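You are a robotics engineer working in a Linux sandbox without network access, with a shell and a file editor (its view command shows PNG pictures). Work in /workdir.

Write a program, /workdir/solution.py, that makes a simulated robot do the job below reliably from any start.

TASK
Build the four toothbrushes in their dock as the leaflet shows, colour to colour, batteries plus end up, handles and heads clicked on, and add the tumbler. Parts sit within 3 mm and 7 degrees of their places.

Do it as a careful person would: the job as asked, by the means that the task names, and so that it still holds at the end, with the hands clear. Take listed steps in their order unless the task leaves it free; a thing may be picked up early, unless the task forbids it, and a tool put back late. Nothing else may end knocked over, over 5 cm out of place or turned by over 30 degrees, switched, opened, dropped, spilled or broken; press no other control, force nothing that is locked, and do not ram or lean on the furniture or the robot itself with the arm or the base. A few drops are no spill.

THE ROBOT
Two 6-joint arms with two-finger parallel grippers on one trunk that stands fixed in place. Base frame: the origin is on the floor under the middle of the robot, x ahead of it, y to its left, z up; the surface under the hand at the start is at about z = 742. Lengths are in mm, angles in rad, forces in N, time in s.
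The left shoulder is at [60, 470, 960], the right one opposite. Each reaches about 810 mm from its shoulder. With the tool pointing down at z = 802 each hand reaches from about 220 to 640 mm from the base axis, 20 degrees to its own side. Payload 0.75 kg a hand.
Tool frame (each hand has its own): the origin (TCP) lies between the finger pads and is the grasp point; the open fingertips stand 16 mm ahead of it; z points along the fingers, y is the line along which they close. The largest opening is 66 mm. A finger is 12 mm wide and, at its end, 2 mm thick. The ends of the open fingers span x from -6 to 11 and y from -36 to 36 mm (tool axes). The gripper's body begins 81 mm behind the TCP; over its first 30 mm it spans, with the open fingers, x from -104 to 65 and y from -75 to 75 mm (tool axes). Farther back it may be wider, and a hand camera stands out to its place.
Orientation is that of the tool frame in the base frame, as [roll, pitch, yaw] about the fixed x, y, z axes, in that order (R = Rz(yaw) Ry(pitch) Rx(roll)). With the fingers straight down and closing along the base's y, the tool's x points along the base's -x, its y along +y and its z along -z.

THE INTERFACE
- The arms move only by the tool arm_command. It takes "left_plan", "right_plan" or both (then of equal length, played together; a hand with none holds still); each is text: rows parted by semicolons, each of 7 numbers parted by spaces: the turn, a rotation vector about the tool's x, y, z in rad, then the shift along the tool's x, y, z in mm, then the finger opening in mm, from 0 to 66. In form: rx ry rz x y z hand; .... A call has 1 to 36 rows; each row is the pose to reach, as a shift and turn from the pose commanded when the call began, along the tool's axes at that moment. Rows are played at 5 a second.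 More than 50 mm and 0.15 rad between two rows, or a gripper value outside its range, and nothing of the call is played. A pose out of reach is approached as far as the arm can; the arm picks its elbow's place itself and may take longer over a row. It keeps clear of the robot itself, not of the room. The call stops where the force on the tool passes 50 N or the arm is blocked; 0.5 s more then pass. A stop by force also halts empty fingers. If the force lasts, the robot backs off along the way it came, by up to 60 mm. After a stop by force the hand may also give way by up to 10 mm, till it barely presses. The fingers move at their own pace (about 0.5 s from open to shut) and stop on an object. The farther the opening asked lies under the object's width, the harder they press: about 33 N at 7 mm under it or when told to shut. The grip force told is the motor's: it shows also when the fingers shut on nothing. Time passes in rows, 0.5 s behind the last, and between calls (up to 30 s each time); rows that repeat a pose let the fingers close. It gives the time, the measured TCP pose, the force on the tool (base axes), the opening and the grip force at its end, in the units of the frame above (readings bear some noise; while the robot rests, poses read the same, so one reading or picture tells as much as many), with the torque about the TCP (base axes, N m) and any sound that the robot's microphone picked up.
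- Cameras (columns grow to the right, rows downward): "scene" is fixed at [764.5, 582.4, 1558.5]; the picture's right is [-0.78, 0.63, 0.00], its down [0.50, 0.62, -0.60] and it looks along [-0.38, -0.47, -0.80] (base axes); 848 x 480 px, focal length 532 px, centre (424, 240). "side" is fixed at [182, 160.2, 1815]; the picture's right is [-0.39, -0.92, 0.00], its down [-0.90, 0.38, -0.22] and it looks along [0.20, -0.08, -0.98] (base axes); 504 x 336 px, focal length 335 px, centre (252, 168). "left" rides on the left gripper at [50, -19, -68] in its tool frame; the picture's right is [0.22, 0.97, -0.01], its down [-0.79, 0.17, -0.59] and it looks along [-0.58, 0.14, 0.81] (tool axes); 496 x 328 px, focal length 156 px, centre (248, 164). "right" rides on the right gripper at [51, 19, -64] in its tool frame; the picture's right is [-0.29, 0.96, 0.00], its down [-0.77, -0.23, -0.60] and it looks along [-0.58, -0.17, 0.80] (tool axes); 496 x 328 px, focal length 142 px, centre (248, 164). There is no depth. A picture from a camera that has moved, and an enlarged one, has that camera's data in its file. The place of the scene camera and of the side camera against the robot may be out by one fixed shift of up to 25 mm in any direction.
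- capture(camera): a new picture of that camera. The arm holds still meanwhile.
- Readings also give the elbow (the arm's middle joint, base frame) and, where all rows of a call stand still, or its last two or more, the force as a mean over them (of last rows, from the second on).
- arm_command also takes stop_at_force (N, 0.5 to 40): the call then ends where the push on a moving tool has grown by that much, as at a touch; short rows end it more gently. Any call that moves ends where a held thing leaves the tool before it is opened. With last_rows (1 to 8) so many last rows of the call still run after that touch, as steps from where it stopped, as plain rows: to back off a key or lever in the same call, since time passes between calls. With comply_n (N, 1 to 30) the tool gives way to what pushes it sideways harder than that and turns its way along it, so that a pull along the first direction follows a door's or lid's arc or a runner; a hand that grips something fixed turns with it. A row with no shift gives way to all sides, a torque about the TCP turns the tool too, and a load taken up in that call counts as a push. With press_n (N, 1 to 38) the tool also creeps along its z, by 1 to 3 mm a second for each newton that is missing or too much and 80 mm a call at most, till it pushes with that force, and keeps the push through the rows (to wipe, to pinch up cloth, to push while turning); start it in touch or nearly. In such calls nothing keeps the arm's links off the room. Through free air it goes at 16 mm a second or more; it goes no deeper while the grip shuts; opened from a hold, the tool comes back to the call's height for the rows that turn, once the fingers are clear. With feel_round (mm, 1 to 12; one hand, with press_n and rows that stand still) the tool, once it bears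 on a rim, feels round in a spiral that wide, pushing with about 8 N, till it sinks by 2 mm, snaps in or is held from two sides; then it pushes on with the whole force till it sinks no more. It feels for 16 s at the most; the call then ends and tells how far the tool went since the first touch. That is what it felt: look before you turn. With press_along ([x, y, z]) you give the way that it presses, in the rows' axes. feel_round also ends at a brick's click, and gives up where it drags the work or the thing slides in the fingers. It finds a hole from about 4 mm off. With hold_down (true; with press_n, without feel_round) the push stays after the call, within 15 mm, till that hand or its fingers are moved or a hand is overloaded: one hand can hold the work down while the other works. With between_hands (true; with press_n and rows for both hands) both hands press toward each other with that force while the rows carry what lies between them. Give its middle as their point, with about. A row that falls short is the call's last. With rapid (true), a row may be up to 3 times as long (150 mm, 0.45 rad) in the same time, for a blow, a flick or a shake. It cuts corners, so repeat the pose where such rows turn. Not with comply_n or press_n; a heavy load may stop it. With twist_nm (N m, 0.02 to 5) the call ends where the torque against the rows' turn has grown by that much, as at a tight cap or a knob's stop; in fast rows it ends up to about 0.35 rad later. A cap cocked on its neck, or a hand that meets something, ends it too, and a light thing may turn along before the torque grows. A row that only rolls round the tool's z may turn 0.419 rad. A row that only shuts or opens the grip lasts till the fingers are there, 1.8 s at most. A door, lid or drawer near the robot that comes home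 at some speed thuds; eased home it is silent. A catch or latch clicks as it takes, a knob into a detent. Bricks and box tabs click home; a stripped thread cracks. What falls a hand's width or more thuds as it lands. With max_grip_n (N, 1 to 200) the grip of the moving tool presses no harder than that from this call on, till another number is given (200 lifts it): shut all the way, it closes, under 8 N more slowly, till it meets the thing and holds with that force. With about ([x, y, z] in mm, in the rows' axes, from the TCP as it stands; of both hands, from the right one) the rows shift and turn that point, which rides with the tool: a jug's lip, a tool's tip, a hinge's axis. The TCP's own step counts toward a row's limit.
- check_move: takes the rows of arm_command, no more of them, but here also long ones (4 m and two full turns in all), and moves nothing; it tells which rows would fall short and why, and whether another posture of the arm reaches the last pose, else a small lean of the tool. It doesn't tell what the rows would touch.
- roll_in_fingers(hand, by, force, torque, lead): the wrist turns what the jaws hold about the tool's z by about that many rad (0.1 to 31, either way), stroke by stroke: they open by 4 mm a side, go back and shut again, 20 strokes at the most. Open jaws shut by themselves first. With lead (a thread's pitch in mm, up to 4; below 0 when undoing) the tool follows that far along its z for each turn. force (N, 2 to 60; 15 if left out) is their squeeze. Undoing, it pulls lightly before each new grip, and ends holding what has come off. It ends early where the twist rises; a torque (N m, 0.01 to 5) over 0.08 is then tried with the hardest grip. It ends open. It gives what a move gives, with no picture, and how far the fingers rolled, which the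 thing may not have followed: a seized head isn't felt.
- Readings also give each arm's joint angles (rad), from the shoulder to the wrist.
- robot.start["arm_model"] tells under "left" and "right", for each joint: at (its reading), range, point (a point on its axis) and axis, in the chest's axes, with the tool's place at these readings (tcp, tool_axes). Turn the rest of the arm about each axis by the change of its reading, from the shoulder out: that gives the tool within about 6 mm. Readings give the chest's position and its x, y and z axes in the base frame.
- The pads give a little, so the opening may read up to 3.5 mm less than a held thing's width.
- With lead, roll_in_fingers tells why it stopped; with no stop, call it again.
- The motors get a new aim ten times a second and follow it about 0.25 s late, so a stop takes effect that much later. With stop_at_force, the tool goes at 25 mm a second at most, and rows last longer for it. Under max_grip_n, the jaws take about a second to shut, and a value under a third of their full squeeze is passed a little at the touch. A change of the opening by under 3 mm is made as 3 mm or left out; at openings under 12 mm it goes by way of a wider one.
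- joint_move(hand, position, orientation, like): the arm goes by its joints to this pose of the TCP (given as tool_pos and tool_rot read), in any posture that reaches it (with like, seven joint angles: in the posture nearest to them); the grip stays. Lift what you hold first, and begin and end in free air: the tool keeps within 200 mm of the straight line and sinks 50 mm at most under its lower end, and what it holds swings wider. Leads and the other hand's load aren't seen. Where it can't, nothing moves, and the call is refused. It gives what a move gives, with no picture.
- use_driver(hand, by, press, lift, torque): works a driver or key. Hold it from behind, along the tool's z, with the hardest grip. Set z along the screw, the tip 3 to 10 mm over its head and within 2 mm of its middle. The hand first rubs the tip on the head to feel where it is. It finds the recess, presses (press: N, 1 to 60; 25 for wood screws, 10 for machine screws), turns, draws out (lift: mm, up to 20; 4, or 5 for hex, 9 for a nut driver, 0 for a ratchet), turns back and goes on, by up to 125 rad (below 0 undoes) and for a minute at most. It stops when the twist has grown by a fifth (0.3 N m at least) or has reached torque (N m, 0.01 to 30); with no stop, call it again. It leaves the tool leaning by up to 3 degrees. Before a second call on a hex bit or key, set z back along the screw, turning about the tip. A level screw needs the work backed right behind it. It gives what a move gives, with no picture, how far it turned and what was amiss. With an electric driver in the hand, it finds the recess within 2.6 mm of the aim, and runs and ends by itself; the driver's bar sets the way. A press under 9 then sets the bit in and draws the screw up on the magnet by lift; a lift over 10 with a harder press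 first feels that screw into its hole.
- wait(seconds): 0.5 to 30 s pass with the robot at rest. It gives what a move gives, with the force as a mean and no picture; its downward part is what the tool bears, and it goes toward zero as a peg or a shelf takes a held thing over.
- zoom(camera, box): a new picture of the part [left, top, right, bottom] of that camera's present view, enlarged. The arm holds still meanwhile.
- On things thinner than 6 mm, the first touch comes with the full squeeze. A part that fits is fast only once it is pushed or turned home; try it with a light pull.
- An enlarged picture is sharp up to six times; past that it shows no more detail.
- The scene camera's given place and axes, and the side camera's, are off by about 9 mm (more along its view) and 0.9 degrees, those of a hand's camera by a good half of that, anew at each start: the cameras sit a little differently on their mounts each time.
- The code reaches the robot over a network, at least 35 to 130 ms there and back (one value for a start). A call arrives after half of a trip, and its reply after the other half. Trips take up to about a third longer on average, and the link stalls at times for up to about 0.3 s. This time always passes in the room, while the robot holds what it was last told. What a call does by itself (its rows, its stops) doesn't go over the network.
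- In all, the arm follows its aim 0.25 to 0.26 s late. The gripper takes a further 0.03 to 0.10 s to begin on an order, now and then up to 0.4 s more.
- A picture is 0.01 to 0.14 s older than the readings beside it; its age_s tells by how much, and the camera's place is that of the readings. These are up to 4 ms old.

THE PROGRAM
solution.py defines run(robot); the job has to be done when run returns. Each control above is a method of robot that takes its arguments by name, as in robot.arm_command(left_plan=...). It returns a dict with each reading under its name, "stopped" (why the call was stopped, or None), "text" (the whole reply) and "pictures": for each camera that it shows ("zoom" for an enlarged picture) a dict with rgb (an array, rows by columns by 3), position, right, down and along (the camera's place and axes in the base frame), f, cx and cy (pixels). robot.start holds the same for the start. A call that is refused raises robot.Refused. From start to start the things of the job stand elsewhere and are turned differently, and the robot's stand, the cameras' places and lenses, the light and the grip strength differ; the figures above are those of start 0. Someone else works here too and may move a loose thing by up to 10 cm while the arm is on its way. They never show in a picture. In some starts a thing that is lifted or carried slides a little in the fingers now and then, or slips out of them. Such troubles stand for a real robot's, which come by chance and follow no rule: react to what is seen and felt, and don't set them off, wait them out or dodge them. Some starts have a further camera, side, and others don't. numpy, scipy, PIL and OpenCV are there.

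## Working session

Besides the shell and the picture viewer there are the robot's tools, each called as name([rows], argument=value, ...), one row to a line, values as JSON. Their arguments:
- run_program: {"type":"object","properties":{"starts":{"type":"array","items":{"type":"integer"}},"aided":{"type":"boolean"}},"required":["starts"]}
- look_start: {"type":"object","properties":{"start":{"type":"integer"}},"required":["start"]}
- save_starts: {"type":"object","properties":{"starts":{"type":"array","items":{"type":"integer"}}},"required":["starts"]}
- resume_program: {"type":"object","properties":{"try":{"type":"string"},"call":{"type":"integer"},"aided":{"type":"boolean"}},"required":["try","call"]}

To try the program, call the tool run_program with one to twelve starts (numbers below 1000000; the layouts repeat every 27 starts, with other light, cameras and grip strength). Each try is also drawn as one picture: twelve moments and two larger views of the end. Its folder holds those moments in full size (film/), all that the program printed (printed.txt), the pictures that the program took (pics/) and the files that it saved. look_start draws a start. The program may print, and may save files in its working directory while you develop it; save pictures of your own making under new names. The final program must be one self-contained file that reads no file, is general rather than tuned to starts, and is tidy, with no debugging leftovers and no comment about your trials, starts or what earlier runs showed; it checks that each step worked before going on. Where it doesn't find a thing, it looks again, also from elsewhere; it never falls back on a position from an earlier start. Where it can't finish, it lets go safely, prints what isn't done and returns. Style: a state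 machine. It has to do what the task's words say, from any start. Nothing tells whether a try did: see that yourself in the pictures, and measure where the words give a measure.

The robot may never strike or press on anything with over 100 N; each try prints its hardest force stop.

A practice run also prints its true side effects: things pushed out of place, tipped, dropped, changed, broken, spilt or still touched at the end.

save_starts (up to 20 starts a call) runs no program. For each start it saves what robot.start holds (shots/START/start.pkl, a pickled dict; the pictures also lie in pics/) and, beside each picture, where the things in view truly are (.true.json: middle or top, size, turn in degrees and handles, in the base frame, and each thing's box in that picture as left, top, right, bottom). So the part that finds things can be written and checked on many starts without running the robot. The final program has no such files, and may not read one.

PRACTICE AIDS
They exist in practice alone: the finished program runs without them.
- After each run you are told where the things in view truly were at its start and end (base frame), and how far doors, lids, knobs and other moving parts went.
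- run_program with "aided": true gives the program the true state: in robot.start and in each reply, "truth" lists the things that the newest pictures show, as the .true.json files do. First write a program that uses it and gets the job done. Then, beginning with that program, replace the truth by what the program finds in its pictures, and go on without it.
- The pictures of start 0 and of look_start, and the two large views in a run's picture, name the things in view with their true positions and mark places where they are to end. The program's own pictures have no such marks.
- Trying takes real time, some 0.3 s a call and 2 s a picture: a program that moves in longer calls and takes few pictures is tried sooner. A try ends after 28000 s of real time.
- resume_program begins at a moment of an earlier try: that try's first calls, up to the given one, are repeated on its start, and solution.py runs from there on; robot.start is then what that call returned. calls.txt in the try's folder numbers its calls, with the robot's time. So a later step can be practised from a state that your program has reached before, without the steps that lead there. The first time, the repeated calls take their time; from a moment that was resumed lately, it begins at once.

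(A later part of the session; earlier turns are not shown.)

```bash
cd /workdir && diff -r v/src_034 src; cat dev/an96.py; cat dev/an97.py; cat dev/state.py
```

```text
diff -r v/src_034/c_parts.py src/c_parts.py
82a83
> UPRIGHT, ON_SIDE, UPSIDE_DOWN = range(3)
126c127
<     def resting(self, lying, heading, floor, roll=0.0):
---
>     def resting(self, attitude, heading, floor, roll=0.0):
128,130c129,130
<         if not lying:
<             return pose(axis_rot(2, heading), [0, 0, floor])
<         height, tilt = LYING[self.kind]
---
>         mark, top = MARK[self.kind], max(row[1] for row in PROFILES[self.kind])
>         height, tilt = ((mark, 0), LYING[self.kind], (top - mark, 180))[attitude]
152a153,156
> 
> 
> def attitude_of(T):
>     return UPRIGHT if T[2, 2] > 0.9 else ON_SIDE if T[2, 2] > -0.9 else UPSIDE_DOWN
diff -r v/src_034/f_find.py src/f_find.py
242,244c242,244
<     up = T[2, :3]
<     across = unit(np.cross(up, (1, 0, 0) if up[2] > 0.9 else UP))
<     roll, tilt = (0.7, 0.7) if up[2] > 0.9 else (20, 3) if part.kind == "head" else (2, 2)
---
>     up, standing = T[2, :3], attitude_of(T) != ON_SIDE
>     across = unit(np.cross(up, (1, 0, 0) if standing else UP))
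>     roll, tilt = (0.7, 0.7) if standing else (20, 3) if part.kind == "head" else (2, 2)
251,252c251,252
<     lowest = T[2, 3] if T[2, 2] > 0.9 else mark[2] - LYING[part.kind][0] * part.scale
<     return shifted(T, (eye - mark) * max(room.table - lowest, 0.0) / (eye - mark)[2])
---
>     lowest = apply(part.resting(attitude_of(T), 0.0, room.table), part.mark)[2]
>     return shifted(T, (eye - mark) * max(lowest - mark[2], 0.0) / (eye - mark)[2])
262c262
< def recognise(room, view, pixel, part, lying, floor):
---
> def recognise(room, view, pixel, part, attitude, floor):
264c264
<     guesses = []
---
>     guesses, lying = [], attitude == ON_SIDE
267c267
<             T = part.resting(lying, heading, room.table + floor * part.scale, roll)
---
>             T = part.resting(attitude, heading, room.table + floor * part.scale, roll)
294c294
<     if T[2, 2] < 0.9 and not known:
---
>     if attitude_of(T) == ON_SIDE and not known:
349,351c349,353
<     """The ways in which a part may rest: whether it lies, and the height of what it rests on."""
<     usual = part.kind == "handle", RACK_TOP if part.kind == "head" else 0.0
<     return sorted({usual, (False, 0.0), (True, 0.0), (True, 14.5)}) if fallen else [usual]
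---
>     """The ways in which a part may rest, each with the height of what it rests on."""
>     if not fallen:
>         return [(ON_SIDE if part.kind == "handle" else UPRIGHT, RACK_TOP if part.kind == "head" else 0.0)]
>     ways = (UPRIGHT, ON_SIDE) if part.kind in ("handle", "head") else (UPRIGHT, ON_SIDE, UPSIDE_DOWN)
>     return [(way, floor) for way in ways for floor in (0.0, (RACK_TOP + PLATE[2]) / 2)]
384c386
<             if T[2, 2] > 0.9 and T[2, 3] > room.table + 6:
---
>             if attitude_of(T) == UPRIGHT and T[2, 3] > room.table + 6:
diff -r v/src_034/g_plan.py src/g_plan.py
26c26,27
<                Family(38.0, 1.0, 26.5, 6, 3.0, (60, 75, 90, 105, -60, -75, -90, -105))],
---
>                Family(38.0, 1.0, 26.5, 6, 3.0, (60, 75, 90, 105, -60, -75, -90, -105)),
>                Family(4.0, 1.5, 27.0, 7, 5.0, (90, 105, 120, 132, 140))],
82c83,85
<     return np.r_[SPINS, LEANS, LEANS + np.pi] + math.atan2(T[2, 1], T[2, 0]) if T[2, 2] < 0.9 else SPINS
---
>     if attitude_of(T) != ON_SIDE:
>         return SPINS
>     return np.r_[SPINS, LEANS, LEANS + np.pi] + math.atan2(T[2, 1], T[2, 0])
98c101
< def stops_for(room, part, lying, roll=0.0):
---
> def stops_for(room, part, attitude, roll=0.0):
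105,107c108,110
<     headings = SPINS[::3] if lying or part.kind == "head" else (0.0,)
<     stops = []
<     while free.max() > (60 if lying else 25 + part.bulk[:, 3].max()) and len(stops) < 8 + 6 * len(headings):
---
>     headings = SPINS[::3] if attitude == ON_SIDE or part.kind == "head" else (0.0,)
>     stops, needed = [], 60 if attitude == ON_SIDE else 25 + part.bulk[:, 3].max()
>     while free.max() > needed and len(stops) < 8 + 6 * len(headings):
110c113
<         stops += [shifted(part.resting(lying, heading, 0.0, roll), spot) for heading in headings]
---
>         stops += [shifted(part.resting(attitude, heading, 0.0, roll), spot) for heading in headings]
136,138c139,141
<         stops = stops_for(room, part, False)
<         if part.T[2, 2] < 0.9:
<             stops += stops_for(room, part, True, np.pi - spins[0])
---
>         stops = stops_for(room, part, UPRIGHT)
>         if attitude_of(part.T) != UPRIGHT:
>             stops += stops_for(room, part, ON_SIDE, np.pi - spins[0])
172c175
<     stops = stops_for(room, part, False) + stops_for(room, part, True)
---
>     stops = stops_for(room, part, UPRIGHT) + stops_for(room, part, ON_SIDE)
174c177
<     costs = np.array([reach_costs(room, arm, part, T, grips, SPINS)[0] + (T[2, 2] < 0.9)
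---
>     costs = np.array([reach_costs(room, arm, part, T, grips, SPINS)[0] + (attitude_of(T) == ON_SIDE)
diff -r v/src_034/h_skill.py src/h_skill.py
104c104
<     if T[2, 2] < 0.9 or foot[2] < room.table + 6:
---
>     if attitude_of(T) != UPRIGHT or foot[2] < room.table + 6:
from state import *
import copy
for run,n in (('035_start94',560),('017_start40',492)):
    room,_=at(run,n+1); part=room.part; spins=spins_at(part.T)
    names=[(i,t) for i,f in enumerate(GRIPS[part.kind]) for t in f.tilts]
    def best(room,tag):
        c=grip_costs(room,part,part.T,spins); idx=np.argsort(c.ravel())[:5]
        print(tag,np.isfinite(c).sum(),[(int(s),names[k],int(j),round(float(c[s,k,j]),1)) for s,k,j in zip(*np.unravel_index(idx,c.shape)) if np.isfinite(c[s,k,j])])
    print(run,part,part.T[:3,3],part.T[:3,2],room.table)
    best(room,'all')
    r=copy.copy(room); r.leaflet=None; best(r,'no leaflet')
    r=copy.copy(room); r.parts=[part]; best(r,'no parts')
    r=copy.copy(room); r.to_clutter=room.to_clutter*0+3000; best(r,'no clutter')
    r.parts=[part]; r.leaflet=None; best(r,'nothing')
    r.dock=copy.copy(room.dock); r.dock.T=shifted(room.dock.T,(0,2000,0)); best(r,'no dock')
import os; os.environ['OMP_NUM_THREADS']=os.environ['OPENBLAS_NUM_THREADS']='1'
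from state import *
import copy
from multiprocessing import Pool
room,_=at('035_start94',561); part=room.part; T0=part.T
room.to_clutter=room.to_clutter*0+3000; room.parts=[part]; room.leaflet=None; room.dock.T=shifted(room.dock.T,(0,2000,0)); arm=room.arms[1]
extra=[Family(lo,past,27.0,7,0,tuple(range(20,170,10))) for lo,past in ((4,1.0),(16,1.0),(38,1.0),(56,1.0),(16,4.5),(4,4.5))]
def ok(T,f): 
    room.finds=[T[:2,3]]
    return np.isfinite(reach_costs(room,arm,part,T,grips_of(part,f),spins_at(T))).sum(1)
def one(a):
    r,h=a; T=part.resting(True,np.radians(38+h),room.table); T=shifted(T,arm.kin.shoulder*(1,1,0)+r*np.array([np.cos(.66),np.sin(.66),0]))
    return sum(ok(T,f).sum() for f in GRIPS['handle']),[ok(T,f) for f in extra]
if __name__=='__main__':
    for f in extra: print(f[:2],ok(T0,f))
    A=[(r,h) for r in (680,710,740,770) for h in range(0,360,15)]
    with Pool(2) as p: R=p.map(one,A)
    pickle.dump((A,R),open('/tmp/cover.pkl','wb'))
    print(np.array([r[0] for r in R]).reshape(4,-1)); print(np.array([np.sum(r[1]) for r in R]).reshape(4,-1))
    E=np.array([r[1] for r in R if r[0]<3]); print(len(E)); print((E>0).sum(0))
from common import *
import g_plan,f_find
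from g_plan import *
class Fake:
    def __init__(s,S): s.start=dict(S,pictures={c:withrgb(p) for c,p in S['pictures'].items()})
def restore(run):
    log=load(run); r=Fake(log[0][2]); st=[k for n,k,_ in log if n=='note:state'][0]
    arms=[Arm(r,s) for s in ('left','right')]; room=Room(arms)
    for a,e in zip(arms,st['x'][:36].reshape(2,18)): a.set_errors(e); a.q=PARKED.copy()
    room.dock=Dock(*st['dock']); room.table=room.dock.T[2,3]; room.leaflet=st['leaflet']; room.searching=False; room.bare,room.clutter,room.to_clutter=st['maps']
    for k,c,T,seat in st['parts']: p=Part(k,c,room.dock.scale,seat); p.T=T; room.parts.append(p)
    room.finds+=[p.middle()[:2] for p in room.parts if p.T is not None]; room.to_clutter=room.to_clutter.astype(float)
    return log,room
def views(log):
    out={}
    for i,(n,k,r) in enumerate(log):
        if n=='note:view':
            p=list(log[i-1][2]['pictures'].values())[0]; out[k['n']]=(p,k)
    return out
def mkview(p,k):
    v=View(withrgb(p),k['T'],k['balance'])
    for sign in (-1,1):
        for first in (0,1): v.hide(apply(k['tool'],finger_corners(k['gap'],sign,FINGER[first:2+2*first])),1.5+v.f/120)
    v.n=k['n']; return v
def bgr(v): return np.clip(v.rgb[:,:,::-1],0,255).astype('u1').copy()

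def draw_room(room,title=''):
    im=np.full(room.bare.shape+(3,),150,'u1'); im[room.bare]=235; im[room.clutter]=(150,150,255); im[room.to_clutter==0]=(0,0,200)
    im=cv2.resize(im[::-1,::-1],None,fx=3,fy=3,interpolation=cv2.INTER_NEAREST)
    px=lambda p:(int((684-p[1])*3/8),int((804-p[0])*3/8)); C=[(0,128,255),(0,160,0),(200,0,160),(255,100,0),(160,160,0),0,0,(0,0,0)]
    cv2.polylines(im,[np.array([px(c) for c in room.dock.corners()[[0,2,6,4]]])],True,(0,0,0))
    for p in room.parts:
        if p.T is not None:
            for s in p.spheres(p.T): cv2.circle(im,px(s),int(s[3]*3/8),C[p.colour],-1)
    if room.leaflet: T,lo,hi=room.leaflet; cv2.line(im,px(apply(T,[lo[0],0,0])),px(apply(T,[hi[0],0,0])),(255,0,0),2)
    cv2.putText(im,title,(5,15),0,.5,(0,0,0)); return im

_cache={}
def at(run,n):
    """room as of the last state note at or before call n, and the view n"""
    if run not in _cache:
        log=load(run); r=Fake(log[0][2]); _cache[run]=log,[Arm(r,s) for s in ('left','right')],views(log)
    log,arms,V=_cache[run]
    st=[k for m,k,_ in log if m=='note:state' and k['n']<n] or [k for m,k,_ in log if m=='note:state'][:1]; st=st[-1]
    room=Room(arms)
    for a,e in zip(arms,st['x'][:36].reshape(2,18)): a.set_errors(e)
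    room.dock=Dock(*st['dock']); room.table=room.dock.T[2,3]; room.leaflet=st['leaflet']; room.searching=False; room.finds=st.get('finds',room.finds); room.platform=st.get('platform',pose(p=PLATFORM_EDGE)); room.uneven=st.get('uneven',room.uneven)
    room.bare,room.clutter,room.to_clutter=([k['maps'] for m,k,_ in log if m=='note:state' and k['maps'] and k['n']<=st['n']] or [(room.bare,room.clutter,room.to_clutter)])[-1]; room.to_clutter=room.to_clutter.astype(float)
    for (k,c,T,seat),fl in zip(st['parts'],st['flags']):
        p=Part(k,c,room.dock.scale,seat); p.T=T; p.in_dock,p.done,p.clicked=fl; room.parts.append(p)
    for a,(q,gap,held,grip) in zip(arms,st['arms']):
        a.q,a.gap,a.grip=q,gap,grip; a.held=None if held is None else room.parts[held]
    room.st=st; room.part=None if st['part'] is None else room.parts[st['part']]
    return room,(mkview(*V[n]) if n in V else None)
def named(room,name): return [p for p in room.parts if str(p)==name][0]
```

```bash
cd /workdir && cat src/c_parts.py src/g_plan.py
```

```text
from b_vision import *  # DEV


# ----------------------------------------------------------------------------
# The shapes of the set, for a dock 300 mm long; its true size is measured
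# ----------------------------------------------------------------------------

PROFILES = {
    "socket": [(18.3, 16, 1, OWN, 0), (18.55, 34.6, 0, OWN, 1), (17.8, 35.3, 0, OWN, 1),
               (15.4, 35.3, 0, OWN, 1), (14.2, 33.3, 1, OWN, -1), (14.5, 16, 1, OWN, 0)],
    "ring": [(28.0, 16, 0, WHITE, 0), (28.05, 26, 1, WHITE, 1), (23.6, 26, 1, WHITE, 0),
             (23.7, 16, 0, WHITE, 0)],
    "barrel": [(0, 0, 0, OWN, 0), (13.35, 0, 0, OWN, 0), (13.3, 36.7, 0, OWN, 0),
               (10.45, 36.7, 0, OWN, 0), (10.55, 44.0, 0, OWN, 0), (9.7, 45.0, 0, OWN, 0),
               (8.6, 45.0, 0, OWN, 0), (7.8, 43.9, 1, OWN, -1), (7.8, 8, 0, OWN, -1),
               (0, 8, 0, OWN, 0)],
    "battery": [(0, 0, 0, GREY, 0), (7.15, 0, 1, BLACK, 0), (7.25, 36.5, 1, YELLOW, 0),
                (7.25, 50, 1, GREY, 0), (0, 51, 0, GREY, 0)],
    "handle": [(0, 36, 0, WHITE, -1), (11.65, 36, 0, WHITE, -1), (11.65, 0, 0, WHITE, 0),
               (13.53, 0, 0, WHITE, 0), (13.5, 35.2, 1, OWN, 0), (12.44, 61.9, 1, WHITE, 0),
               (11.24, 73.3, 0, WHITE, 0), (7.56, 80.7, 0, WHITE, 0), (3.05, 80.7, 0, GREY, 0),
               (3.05, 95.8, 0, GREY, 0), (1.15, 98.0, 0, GREY, 0), (0, 98.0, 0, GREY, 0)],
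    "head": [(0, 0, 0, OWN, 0), (6.92, 0, 0, OWN, 0), (7.02, 19.5, 1, WHITE, 0),
             (4.2, 36.2, 0, WHITE, 0), (3.3, 62, 0, WHITE, 0), (0, 62, 0, WHITE, 0)],
    "brush": [(0, -4.5, 0, WHITE, 0), (4.3, -4.3, 0, WHITE, 0), (7, -2, 0, WHITE, 0),
              (7, 3, 0, WHITE, 0), (6.1, 3.2, 0, WHITE, 0), (6.15, 10.9, 0, WHITE, 0),
              (3.9, 10.9, 1, OWN, 0), (0, 10.9, 0, OWN, 0)],
    "tumbler": [(0, 0, 0, TEAL, 0), (21.45, 0, 0, TEAL, 0), (27.87, 78.4, 1, TEAL, 1),
                (25.75, 78.4, 1, TEAL, -1), (19.6, 3, 0, TEAL, -1), (0, 3, 0, TEAL, 0)],
}
PLATE = (299.3, 86.6, 16.0)
PLATE_GREY = np.array([0.957, 1.0, 1.033])
BEVEL = 1.5
SEATS = (-114.0, -60.0, -6.0, 48.0, 111.2)  # along the dock: four sockets, then the ring
BRUSH_HEIGHT = 66.7
# Sections of a finger in the tool's frame: z, x from and to, y from and to beyond the opening.
FINGER = [(16.0, -1.15, 8.7, 0.0, 1.62), (-15.0, -12.25, 14.9, 3.08, 15.25),
          (-45.0, -24.0, 26.0, 3.0, 23.0), (-62.0, -24.0, 27.0, 3.0, 23.0)]
PADS = (3.0, 0.0, 8.0)  # the middle between the fingers' pads, in the tool's frame


def part_model(kind, colour, scale):
    """A part stands on z = 0; the bristles of a head point along -y."""
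    model = [(Lathe(PROFILES[kind], scale), np.eye(4), colour)]
    if kind == "head":
        model.append((Lathe(PROFILES["brush"], scale),
                      pose(axis_rot(0, np.pi / 2), [0, 0, BRUSH_HEIGHT * scale]), colour))
    return model


def dock_model(colours, scale):
    """The dock stands on z = 0; its x points to the ring and its -y to the front."""
    model = [(Lathe(PROFILES["socket" if i < 4 else "ring"], scale),
              pose(p=[x * scale, 0, 0]), colours[i] if i < 4 else WHITE)
             for i, x in enumerate(SEATS)]
    corners = [(x * (PLATE[0] / 2 - inset), y * (PLATE[1] / 2 - inset), z)
               for x in (-1, 1) for y in (-1, 1)
               for inset, z in ((0, 0), (0, PLATE[2] - BEVEL), (BEVEL, PLATE[2]))]
    return model + [(Convex(np.array(corners) * scale, GREY, 10.0), np.eye(4), GREY)]


def finger_corners(opening, sign, sections=FINGER):
    return np.array([(x, sign * (opening / 2 + y), z) for z, back, front, inner, outer in sections
                     for x in (back, front) for y in (inner, outer)])


def fingertips_model(opening):
    return [(Convex(finger_corners(opening, sign, FINGER[:2]), BLACK, -5.0), np.eye(4), BLACK)
            for sign in (-1, 1)]


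# Per kind: the height of its most telling patch of colour, how it lies (height of that point
# and tilt in degrees) and spheres along its axis (height, radius) that stand for its bulk.
MARK = {"barrel": 24.0, "battery": 20.0, "handle": 49.0, "head": 10.0, "tumbler": 42.0}
LYING = {"barrel": (13.4, 90), "battery": (7.2, 90), "handle": (12.6, 92.5), "head": (7.0, 90),
         "tumbler": (24.6, 85.3)}
BULK = {"barrel": [(12, 14), (26, 15), (36, 13.5)],
        "battery": [(8, 8), (20, 8), (32, 8), (45, 9)],
        "handle": [(10, 15), (24, 14.5), (40, 14), (56, 13.5), (70, 12.5), (87, 5), (95, 4.5)],
        "head": [(6, 8.5), (17, 8), (29, 6.5), (40, 5), (49, 5), (58, 5), (66, 11.5)],
        "tumbler": [(20, 25), (40, 26.5), (62, 31)]}
RACK_TOP = 12.5
UPRIGHT, ON_SIDE, UPSIDE_DOWN = range(3)
# Per kind, in the leaflet's order: the height of its foot in the dock, and how deep it goes in.
HOMES = {"barrel": (16.7, 18.8), "battery": (24.7, 37.0), "handle": (53.8, 8.0),
         "head": (134.8, 17.0), "tumbler": (16.0, 10.0)}
HOSTS = {"battery": "barrel", "handle": "barrel", "head": "handle"}
CLICKING = {"handle": 1.5, "head": 6.5}  # how far above their places they rest before the click


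class Part:
    """One part of the set and what is known of it."""

    def __init__(self, kind, colour, scale, seat):
        self.kind, self.colour, self.scale, self.seat = kind, colour, scale, seat
        self.model = part_model(kind, colour, scale)
        self.mark = np.array([0, 0, MARK[kind] * scale])
        self.bulk = np.array([(0, 0, z, r) for z, r in BULK[kind]]) * scale
        self.home = pose(p=np.array([SEATS[seat], 0, HOMES[kind][0]]) * scale)
        self.depth = HOMES[kind][1] * scale
        self.T = None  # its pose, while that is known and it is not in a hand
        self.last_seen = None
        self.in_dock = self.clicked = self.done = False
        self.setbacks = 0
        self.failed_turns = []  # how the tool was turned in grips that did not work

    def __str__(self):
        return f"{COLOUR_NAMES[self.colour]} {self.kind}" if self.colour <= BLUE else self.kind

    def spheres(self, T):
        return np.c_[apply(T, self.bulk[:, :3]), self.bulk[:, 3]]

    def middle(self):
        return apply(self.T, self.bulk[:, :3].mean(0))

    def away_from(self, spot):
        return np.inf if self.last_seen is None else np.linalg.norm(self.last_seen - spot)

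    def sits(self, offset):
        """Whether the part is home, given its pose as seen from its place."""
        shift, turn = offset[:3, 3], log_rot(offset[:3, :3])
        heard = self.clicked or self.kind not in CLICKING
        highest = 2.2 if heard else 0.8 if self.setbacks > 1 else -np.inf
        return (np.hypot(*shift[:2]) < 3 and shift[2] < highest
                and np.linalg.norm(turn if self.kind == "head" else offset[:2, 2]) < math.radians(5))

    def resting(self, attitude, heading, floor, roll=0.0):
        """Its pose on a floor of that height, with the mark above the origin."""
        mark, top = MARK[self.kind], max(row[1] for row in PROFILES[self.kind])
        height, tilt = ((mark, 0), LYING[self.kind], (top - mark, 180))[attitude]
        R = axis_rot(2, heading) @ axis_rot(1, math.radians(tilt)) @ axis_rot(2, roll)
        return pose(R, UP * (floor + height * self.scale) - R @ self.mark)


class Dock:
    def __init__(self, colours, scale, T):
        self.colours, self.scale, self.T = colours, scale, T
        self.model = dock_model(colours, scale)

    def parts(self):
        """The parts that belong in it, in the order of building."""
        own = {"battery": BLACK, "tumbler": TEAL}
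        return [Part(kind, own.get(kind) or self.colours[seat], self.scale, seat)
                for kind in HOMES for seat in ((4,) if kind == "tumbler" else (3, 2, 1, 0))]

    def reversed(self):
        """The dock that has the same sockets, but its ring at their other end."""
        middle = (SEATS[0] + SEATS[3]) / 2 * self.scale
        return Dock(self.colours[::-1], self.scale, self.T @ pose(axis_rot(2, np.pi), (2 * middle, 0, 0)))

    def corners(self):
        return apply(self.T, box_corners((-150, -44, 0), (150, 44, 25)) * self.scale)


def attitude_of(T):
    return UPRIGHT if T[2, 2] > 0.9 else ON_SIDE if T[2, 2] > -0.9 else UPSIDE_DOWN


def box_corners(low, high):
    return np.array([(x, y, z) for x in (low[0], high[0]) for y in (low[1], high[1])
                     for z in (low[2], high[2])], float)


def box_distance(points, low, high):
    """Signed distance of points from a box."""
    out = np.maximum(np.asarray(low) - points, points - np.asarray(high))
    return np.sqrt((np.maximum(out, 0) ** 2).sum(-1)) + np.minimum(out.max(-1), 0)
from f_find import *  # DEV


# ----------------------------------------------------------------------------
# Choosing a hand, a grip and, where no grip suits both ends, a stop on the way
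# ----------------------------------------------------------------------------

# A family of grips: the height on the part down to which the fingertips go, how far they reach
# past its axis, its width there, how much wider the fingers open, a cost, the angles between
# the fingers and its axis, the range of |sin| of the angle between its y and the tool's, and
# the tool's axis about which it is tilted (about x, it is held by its ends).
Family = namedtuple("Family", "lowest past width play cost tilts sines about", defaults=[(0.0, 1.0), 1])
STEEP = (0, 12, 24, 36, 48, 56, 64, -15, -30, -48, -58)
SQUARE = (45, 60, 75, 90, 105, 120, 132, 140, -40, -48, -60, -75, -90, -112)
FLAT = (45, 52, 60, 68, 76)
GRIPS = {
    "barrel": [Family(22.5, 9.0, 26.7, 13, 0.0, STEEP), Family(20.0, 5.0, 26.7, 8, 2.0, STEEP + SQUARE),
               Family(17.5, 3.0, 45.0, 10, 3.0, (90, -90), about=0)],
    "battery": [Family(38.5, 7.0, 14.4, 13, 0.0, STEEP), Family(34.0, 4.0, 14.4, 9, 2.0, STEEP + SQUARE),
                Family(37.5, 2.0, 14.4, 9, 2.5, (44, 52, 60, 68, -58)),
                Family(20.5, 2.5, 51.5, 10, 3.0, (90, -90), about=0)],
    "handle": [Family(36.0, 8.0, 26.5, 13, 0.0, (0, 15, 30, -20) + FLAT + SQUARE[3:]),
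               Family(36.0, 4.5, 26.5, 7, 1.5, FLAT + SQUARE[3:]),
               Family(16.0, 6.0, 27.0, 9, 2.0, SQUARE), Family(56.0, 6.0, 25.0, 9, 2.0, SQUARE),
               Family(84.0, 5.0, 6.1, 9, 4.0, (75, 90, 108, -70, -90, -112)),
               Family(38.0, 1.0, 26.5, 6, 3.0, (60, 75, 90, 105, -60, -75, -90, -105)),
               Family(4.0, 1.5, 27.0, 7, 5.0, (90, 105, 120, 132, 140))],
    "head": [Family(58.5, 8.0, 15.4, 13, 0.0, STEEP, (0.0, 0.14)),
             Family(8.0, 5.0, 14.0, 16, 6.0, STEEP + SQUARE[2:], (0.7, 1.0)),
             Family(36.0, 3.0, 10.0, 20, 4.0, (52, 60, 68, 76, 90, -60, -90))],
    "tumbler": [Family(56.0, 12.0, 54.5, 12, 0.0, STEEP), Family(40.0, 8.0, 52.0, 12, 2.0, STEEP + SQUARE)],
}
SPINS = np.arange(24) * np.pi / 12
LEANS = np.radians([-22.5, -7.5, 7.5, 22.5])
END_ON = -0.56  # held at this angle, a part shows only its end to the camera
STOP_COST = 4.0

# The pose is the part's, in the tool's frame. A grip that is not firm only serves as far as a stop.
Grip = namedtuple("Grip", "pose width opening rise firm")
Leg = namedtuple("Leg", "arm grip stop")  # one carry; without a stop it ends in the dock


def grips_of(part, family):
    tilt = np.radians(family.tilts)
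    height = family.lowest * part.scale + family.past * np.abs(np.cos(tilt)) + 5 * np.abs(np.sin(tilt))
    R = axis_rot(family.about, np.pi + tilt)
    poses = pose(R, (*PADS[:2], FINGER[0][0] - family.past) - height[:, None] * R[:, :, 2])
    width = family.width * part.scale
    rise = max(part.depth + 28, part.bulk[-1, 2:].sum() - family.lowest * part.scale + 20)
    return [Grip(T, width, min(width + family.play, 66.0), rise, family.past >= 2) for T in poses]


def tools_for(T, grips, spins):
    """The tool's pose on a part at T, for each grip and each spin about the part's axis."""
    return T @ pose(axis_rot(2, spins)) @ inverse(np.array([grip.pose for grip in grips]))[:, None]


def reach_costs(room, arm, part, T, grips, spins):
    """What it costs to come down on a part at T, by grip and spin."""
    tools, opening, rise = tools_for(T, grips, spins).reshape(-1, 4, 4), grips[0].opening, grips[0].rise
    costs = np.full(len(tools), np.inf)
    usable = np.flatnonzero((np.abs(tools[:, 2, 1]) < 0.8) & (tools[:, 2, 2] < -0.2))
    q = np.array([arm.joints_for(raised(tools[usable], share * rise)) for share in (0, 0.25, 0.55, 1)])
    cost = awkwardness(arm, q).max(0) + 4 * np.abs(tools[usable, 2, 1])
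    fine = np.isfinite(cost) & (np.abs(q[-1] - q[0]).max(1) < 0.8)
    usable, q, cost = usable[fine], q[:, fine], cost[fine]
    if len(usable):
        but = [part]
        if np.linalg.norm(T[:3, 3] - (room.dock.T @ part.home)[:3, 3]) < 12:
            but += [room.dock] + [other for other in room.parts if other.in_dock and other.seat == part.seat]
            if part.kind in CLICKING:
                cost += 3 * (off_platform(arm, q[0] + HARDEST_PUSH * arm.give(q[0]), opening) < 0)
        cost += 2 * room.in_the_way((tools[usable] @ arm.mount)[:, :3, 3], apply(T, part.mark / 2), 3.0, but)
        cost += 0.3 * near_base(arm, q[0])
        free = room.clearance(arm, q.reshape(-1, 6), opening, but, working=True).reshape(4, -1).min(0)
        fine = (free > 1) & (room.clearance(arm, q[0], grips[0].width, but, working=True) > 1)
        costs[usable] = cost + np.where(fine, 14 / (np.clip(free, 1, 25) + 1), np.inf)
    return costs.reshape(len(grips), -1)


def spins_at(T):
    """Spins to try; for a lying part, the first has the fingers close level."""
    if attitude_of(T) != ON_SIDE:
        return SPINS
    return np.r_[SPINS, LEANS, LEANS + np.pi] + math.atan2(T[2, 1], T[2, 0])


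def grip_costs(room, part, T, spins):
    """The cost of holding a part at T, by arm, grip and spin."""
    tables = []
    for family in GRIPS[part.kind]:
        grips, sines = grips_of(part, family), np.abs(np.sin(spins))
        tilts = np.radians(family.tilts)
        own = family.cost + 0.4 * (tilts - (0.9 if part.kind == "handle" else 0.3)) ** 2
        own += (1 if part.kind == "tumbler" else 6) * (np.abs(tilts - END_ON) < 0.4)
        own = np.where((sines >= family.sines[0]) & (sines <= family.sines[1]), own[:, None] / 2, np.inf)
        tables.append([reach_costs(room, arm, part, T, grips, spins) + own for arm in room.arms])
    return np.concatenate(tables, axis=1)


def stops_for(room, part, attitude, roll=0.0):
    """Poses on bare table in which the part could be set down, to be taken anew."""
    free = CELL * ndimage.distance_transform_edt(ndimage.uniform_filter(1.0 * room.bare, 3) > 0.7)
    within = (CELLS[..., 0] > 270) & (CELLS[..., 0] < 600) & (np.abs(CELLS[..., 1]) < 450)
    spots = np.c_[CELLS[within], np.full(within.sum(), room.table)]
    to_uneven = KDTree(room.uneven).query(spots[:, :2])[0]
    free = np.min([free[within] + 8, room.to_things(spots, part), to_uneven - 30], 0)
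    headings = SPINS[::3] if attitude == ON_SIDE or part.kind == "head" else (0.0,)
    stops, needed = [], 60 if attitude == ON_SIDE else 25 + part.bulk[:, 3].max()
    while free.max() > needed and len(stops) < 8 + 6 * len(headings):
        spot = spots[np.argmax(np.minimum(free, 75) - np.abs(spots[:, 1]) / 25)]
        free[np.linalg.norm(spots - spot, axis=1) < 90] = 0
        stops += [shifted(part.resting(attitude, heading, 0.0, roll), spot) for heading in headings]
    return stops


def any_spin(part, costs):
    """All parts but the heads are round and may end with any spin."""
    return costs if part.kind == "head" else np.broadcast_to(costs.min(-1, keepdims=True), costs.shape)


def plan_leg(room, part, away_from=None):
    """The first carry on the cheapest way of a part to its place; None if there is no way.

    Grips that failed cost more. If a spot is to be cleared, the carry ends at a stop far from it.
    """
    grips = [grip for family in GRIPS[part.kind] for grip in grips_of(part, family)]
    spins = spins_at(part.T)
    taking = grip_costs(room, part, part.T, spins)
    if not np.isfinite(taking.min()):
        return None
    turns = tools_for(part.T, grips, spins)[..., :3, :3]
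    for failed in part.failed_turns:
        taking += 3 * np.exp(2 * ((turns * failed).sum((-2, -1)) - 3))
    seating = any_spin(part, grip_costs(room, part, room.dock.T @ part.home, spins))
    seating = np.where([[grip.firm] for grip in grips], seating, np.inf)
    stops, onward = [], seating[None]
    if ((taking + seating).min() > 2 * STOP_COST or away_from is not None) and not part.in_dock:
        stops = stops_for(room, part, UPRIGHT)
        if attitude_of(part.T) != UPRIGHT:
            stops += stops_for(room, part, ON_SIDE, np.pi - spins[0])
    if stops:
        at_stops = np.array([grip_costs(room, part, T, spins) for T in stops])
        for _ in range(3):
            from_stops = (at_stops + onward.min(0)).min((1, 2, 3), keepdims=True)
            onward = np.concatenate([seating[None], any_spin(part, at_stops) + from_stops + STOP_COST])
    total = taking + onward
    if away_from is not None:
        total[[True] + [np.linalg.norm(T[:3, 3] - away_from) < 240 for T in stops]] = np.inf
    if not np.isfinite(total.min()):
        return None
    end, side, k, spin = np.unravel_index(total.argmin(), total.shape)
    trace("plan", part, "end", end and ("up" if stops[end - 1][2, 2] > 0.9 else "lying"), "side", side, "grip", [(i, t) for i, f in enumerate(GRIPS[part.kind]) for t in f.tilts][k], "lateral", turns[k, spin, 2, 1], "cost", total.min(), taking[side, k, spin], "direct", (taking + seating).min())  # DEV
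    grip = grips[k]._replace(pose=grips[k].pose @ pose(axis_rot(2, -spins[spin])))
    return Leg(room.arms[side], grip, ([None] + stops)[end])


def blocker_of(room, part):
    """The loose part that is most in the way of the hand that would take this one, if any."""
    loose = [other for other in room.parts if other is not part and other.T is not None and not other.in_dock]
    emptied = copy.copy(room)
    emptied.parts = [other for other in room.parts if other not in loose]
    leg = plan_leg(emptied, part)

    def gap(other):
        middles = apply(leg.grip.pose @ inverse(part.T) @ other.T, other.bulk[:, :3])
        return (hand_distance(middles, leg.grip.opening) - other.bulk[:, 3]).min()

    return min(loose, key=gap, default=None) if leg else None


def plan_set_aside(room, leg):
    """The carry of a held part to the easiest stop."""
    arm, part = leg.arm, leg.arm.held
    stops = stops_for(room, part, UPRIGHT) + stops_for(room, part, ON_SIDE)
    grips = [leg.grip._replace(pose=arm.grip)]
    costs = np.array([reach_costs(room, arm, part, T, grips, SPINS)[0] + (attitude_of(T) == ON_SIDE)
                      + room.random.random() for T in stops])
    if not np.isfinite(costs.min(initial=np.inf)):
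        raise Setback(f"there is no room to set the {part} down")
    k, spin = np.unravel_index(costs.argmin(), costs.shape)
    return leg._replace(stop=stops[k] @ pose(axis_rot(2, SPINS[spin])))
```

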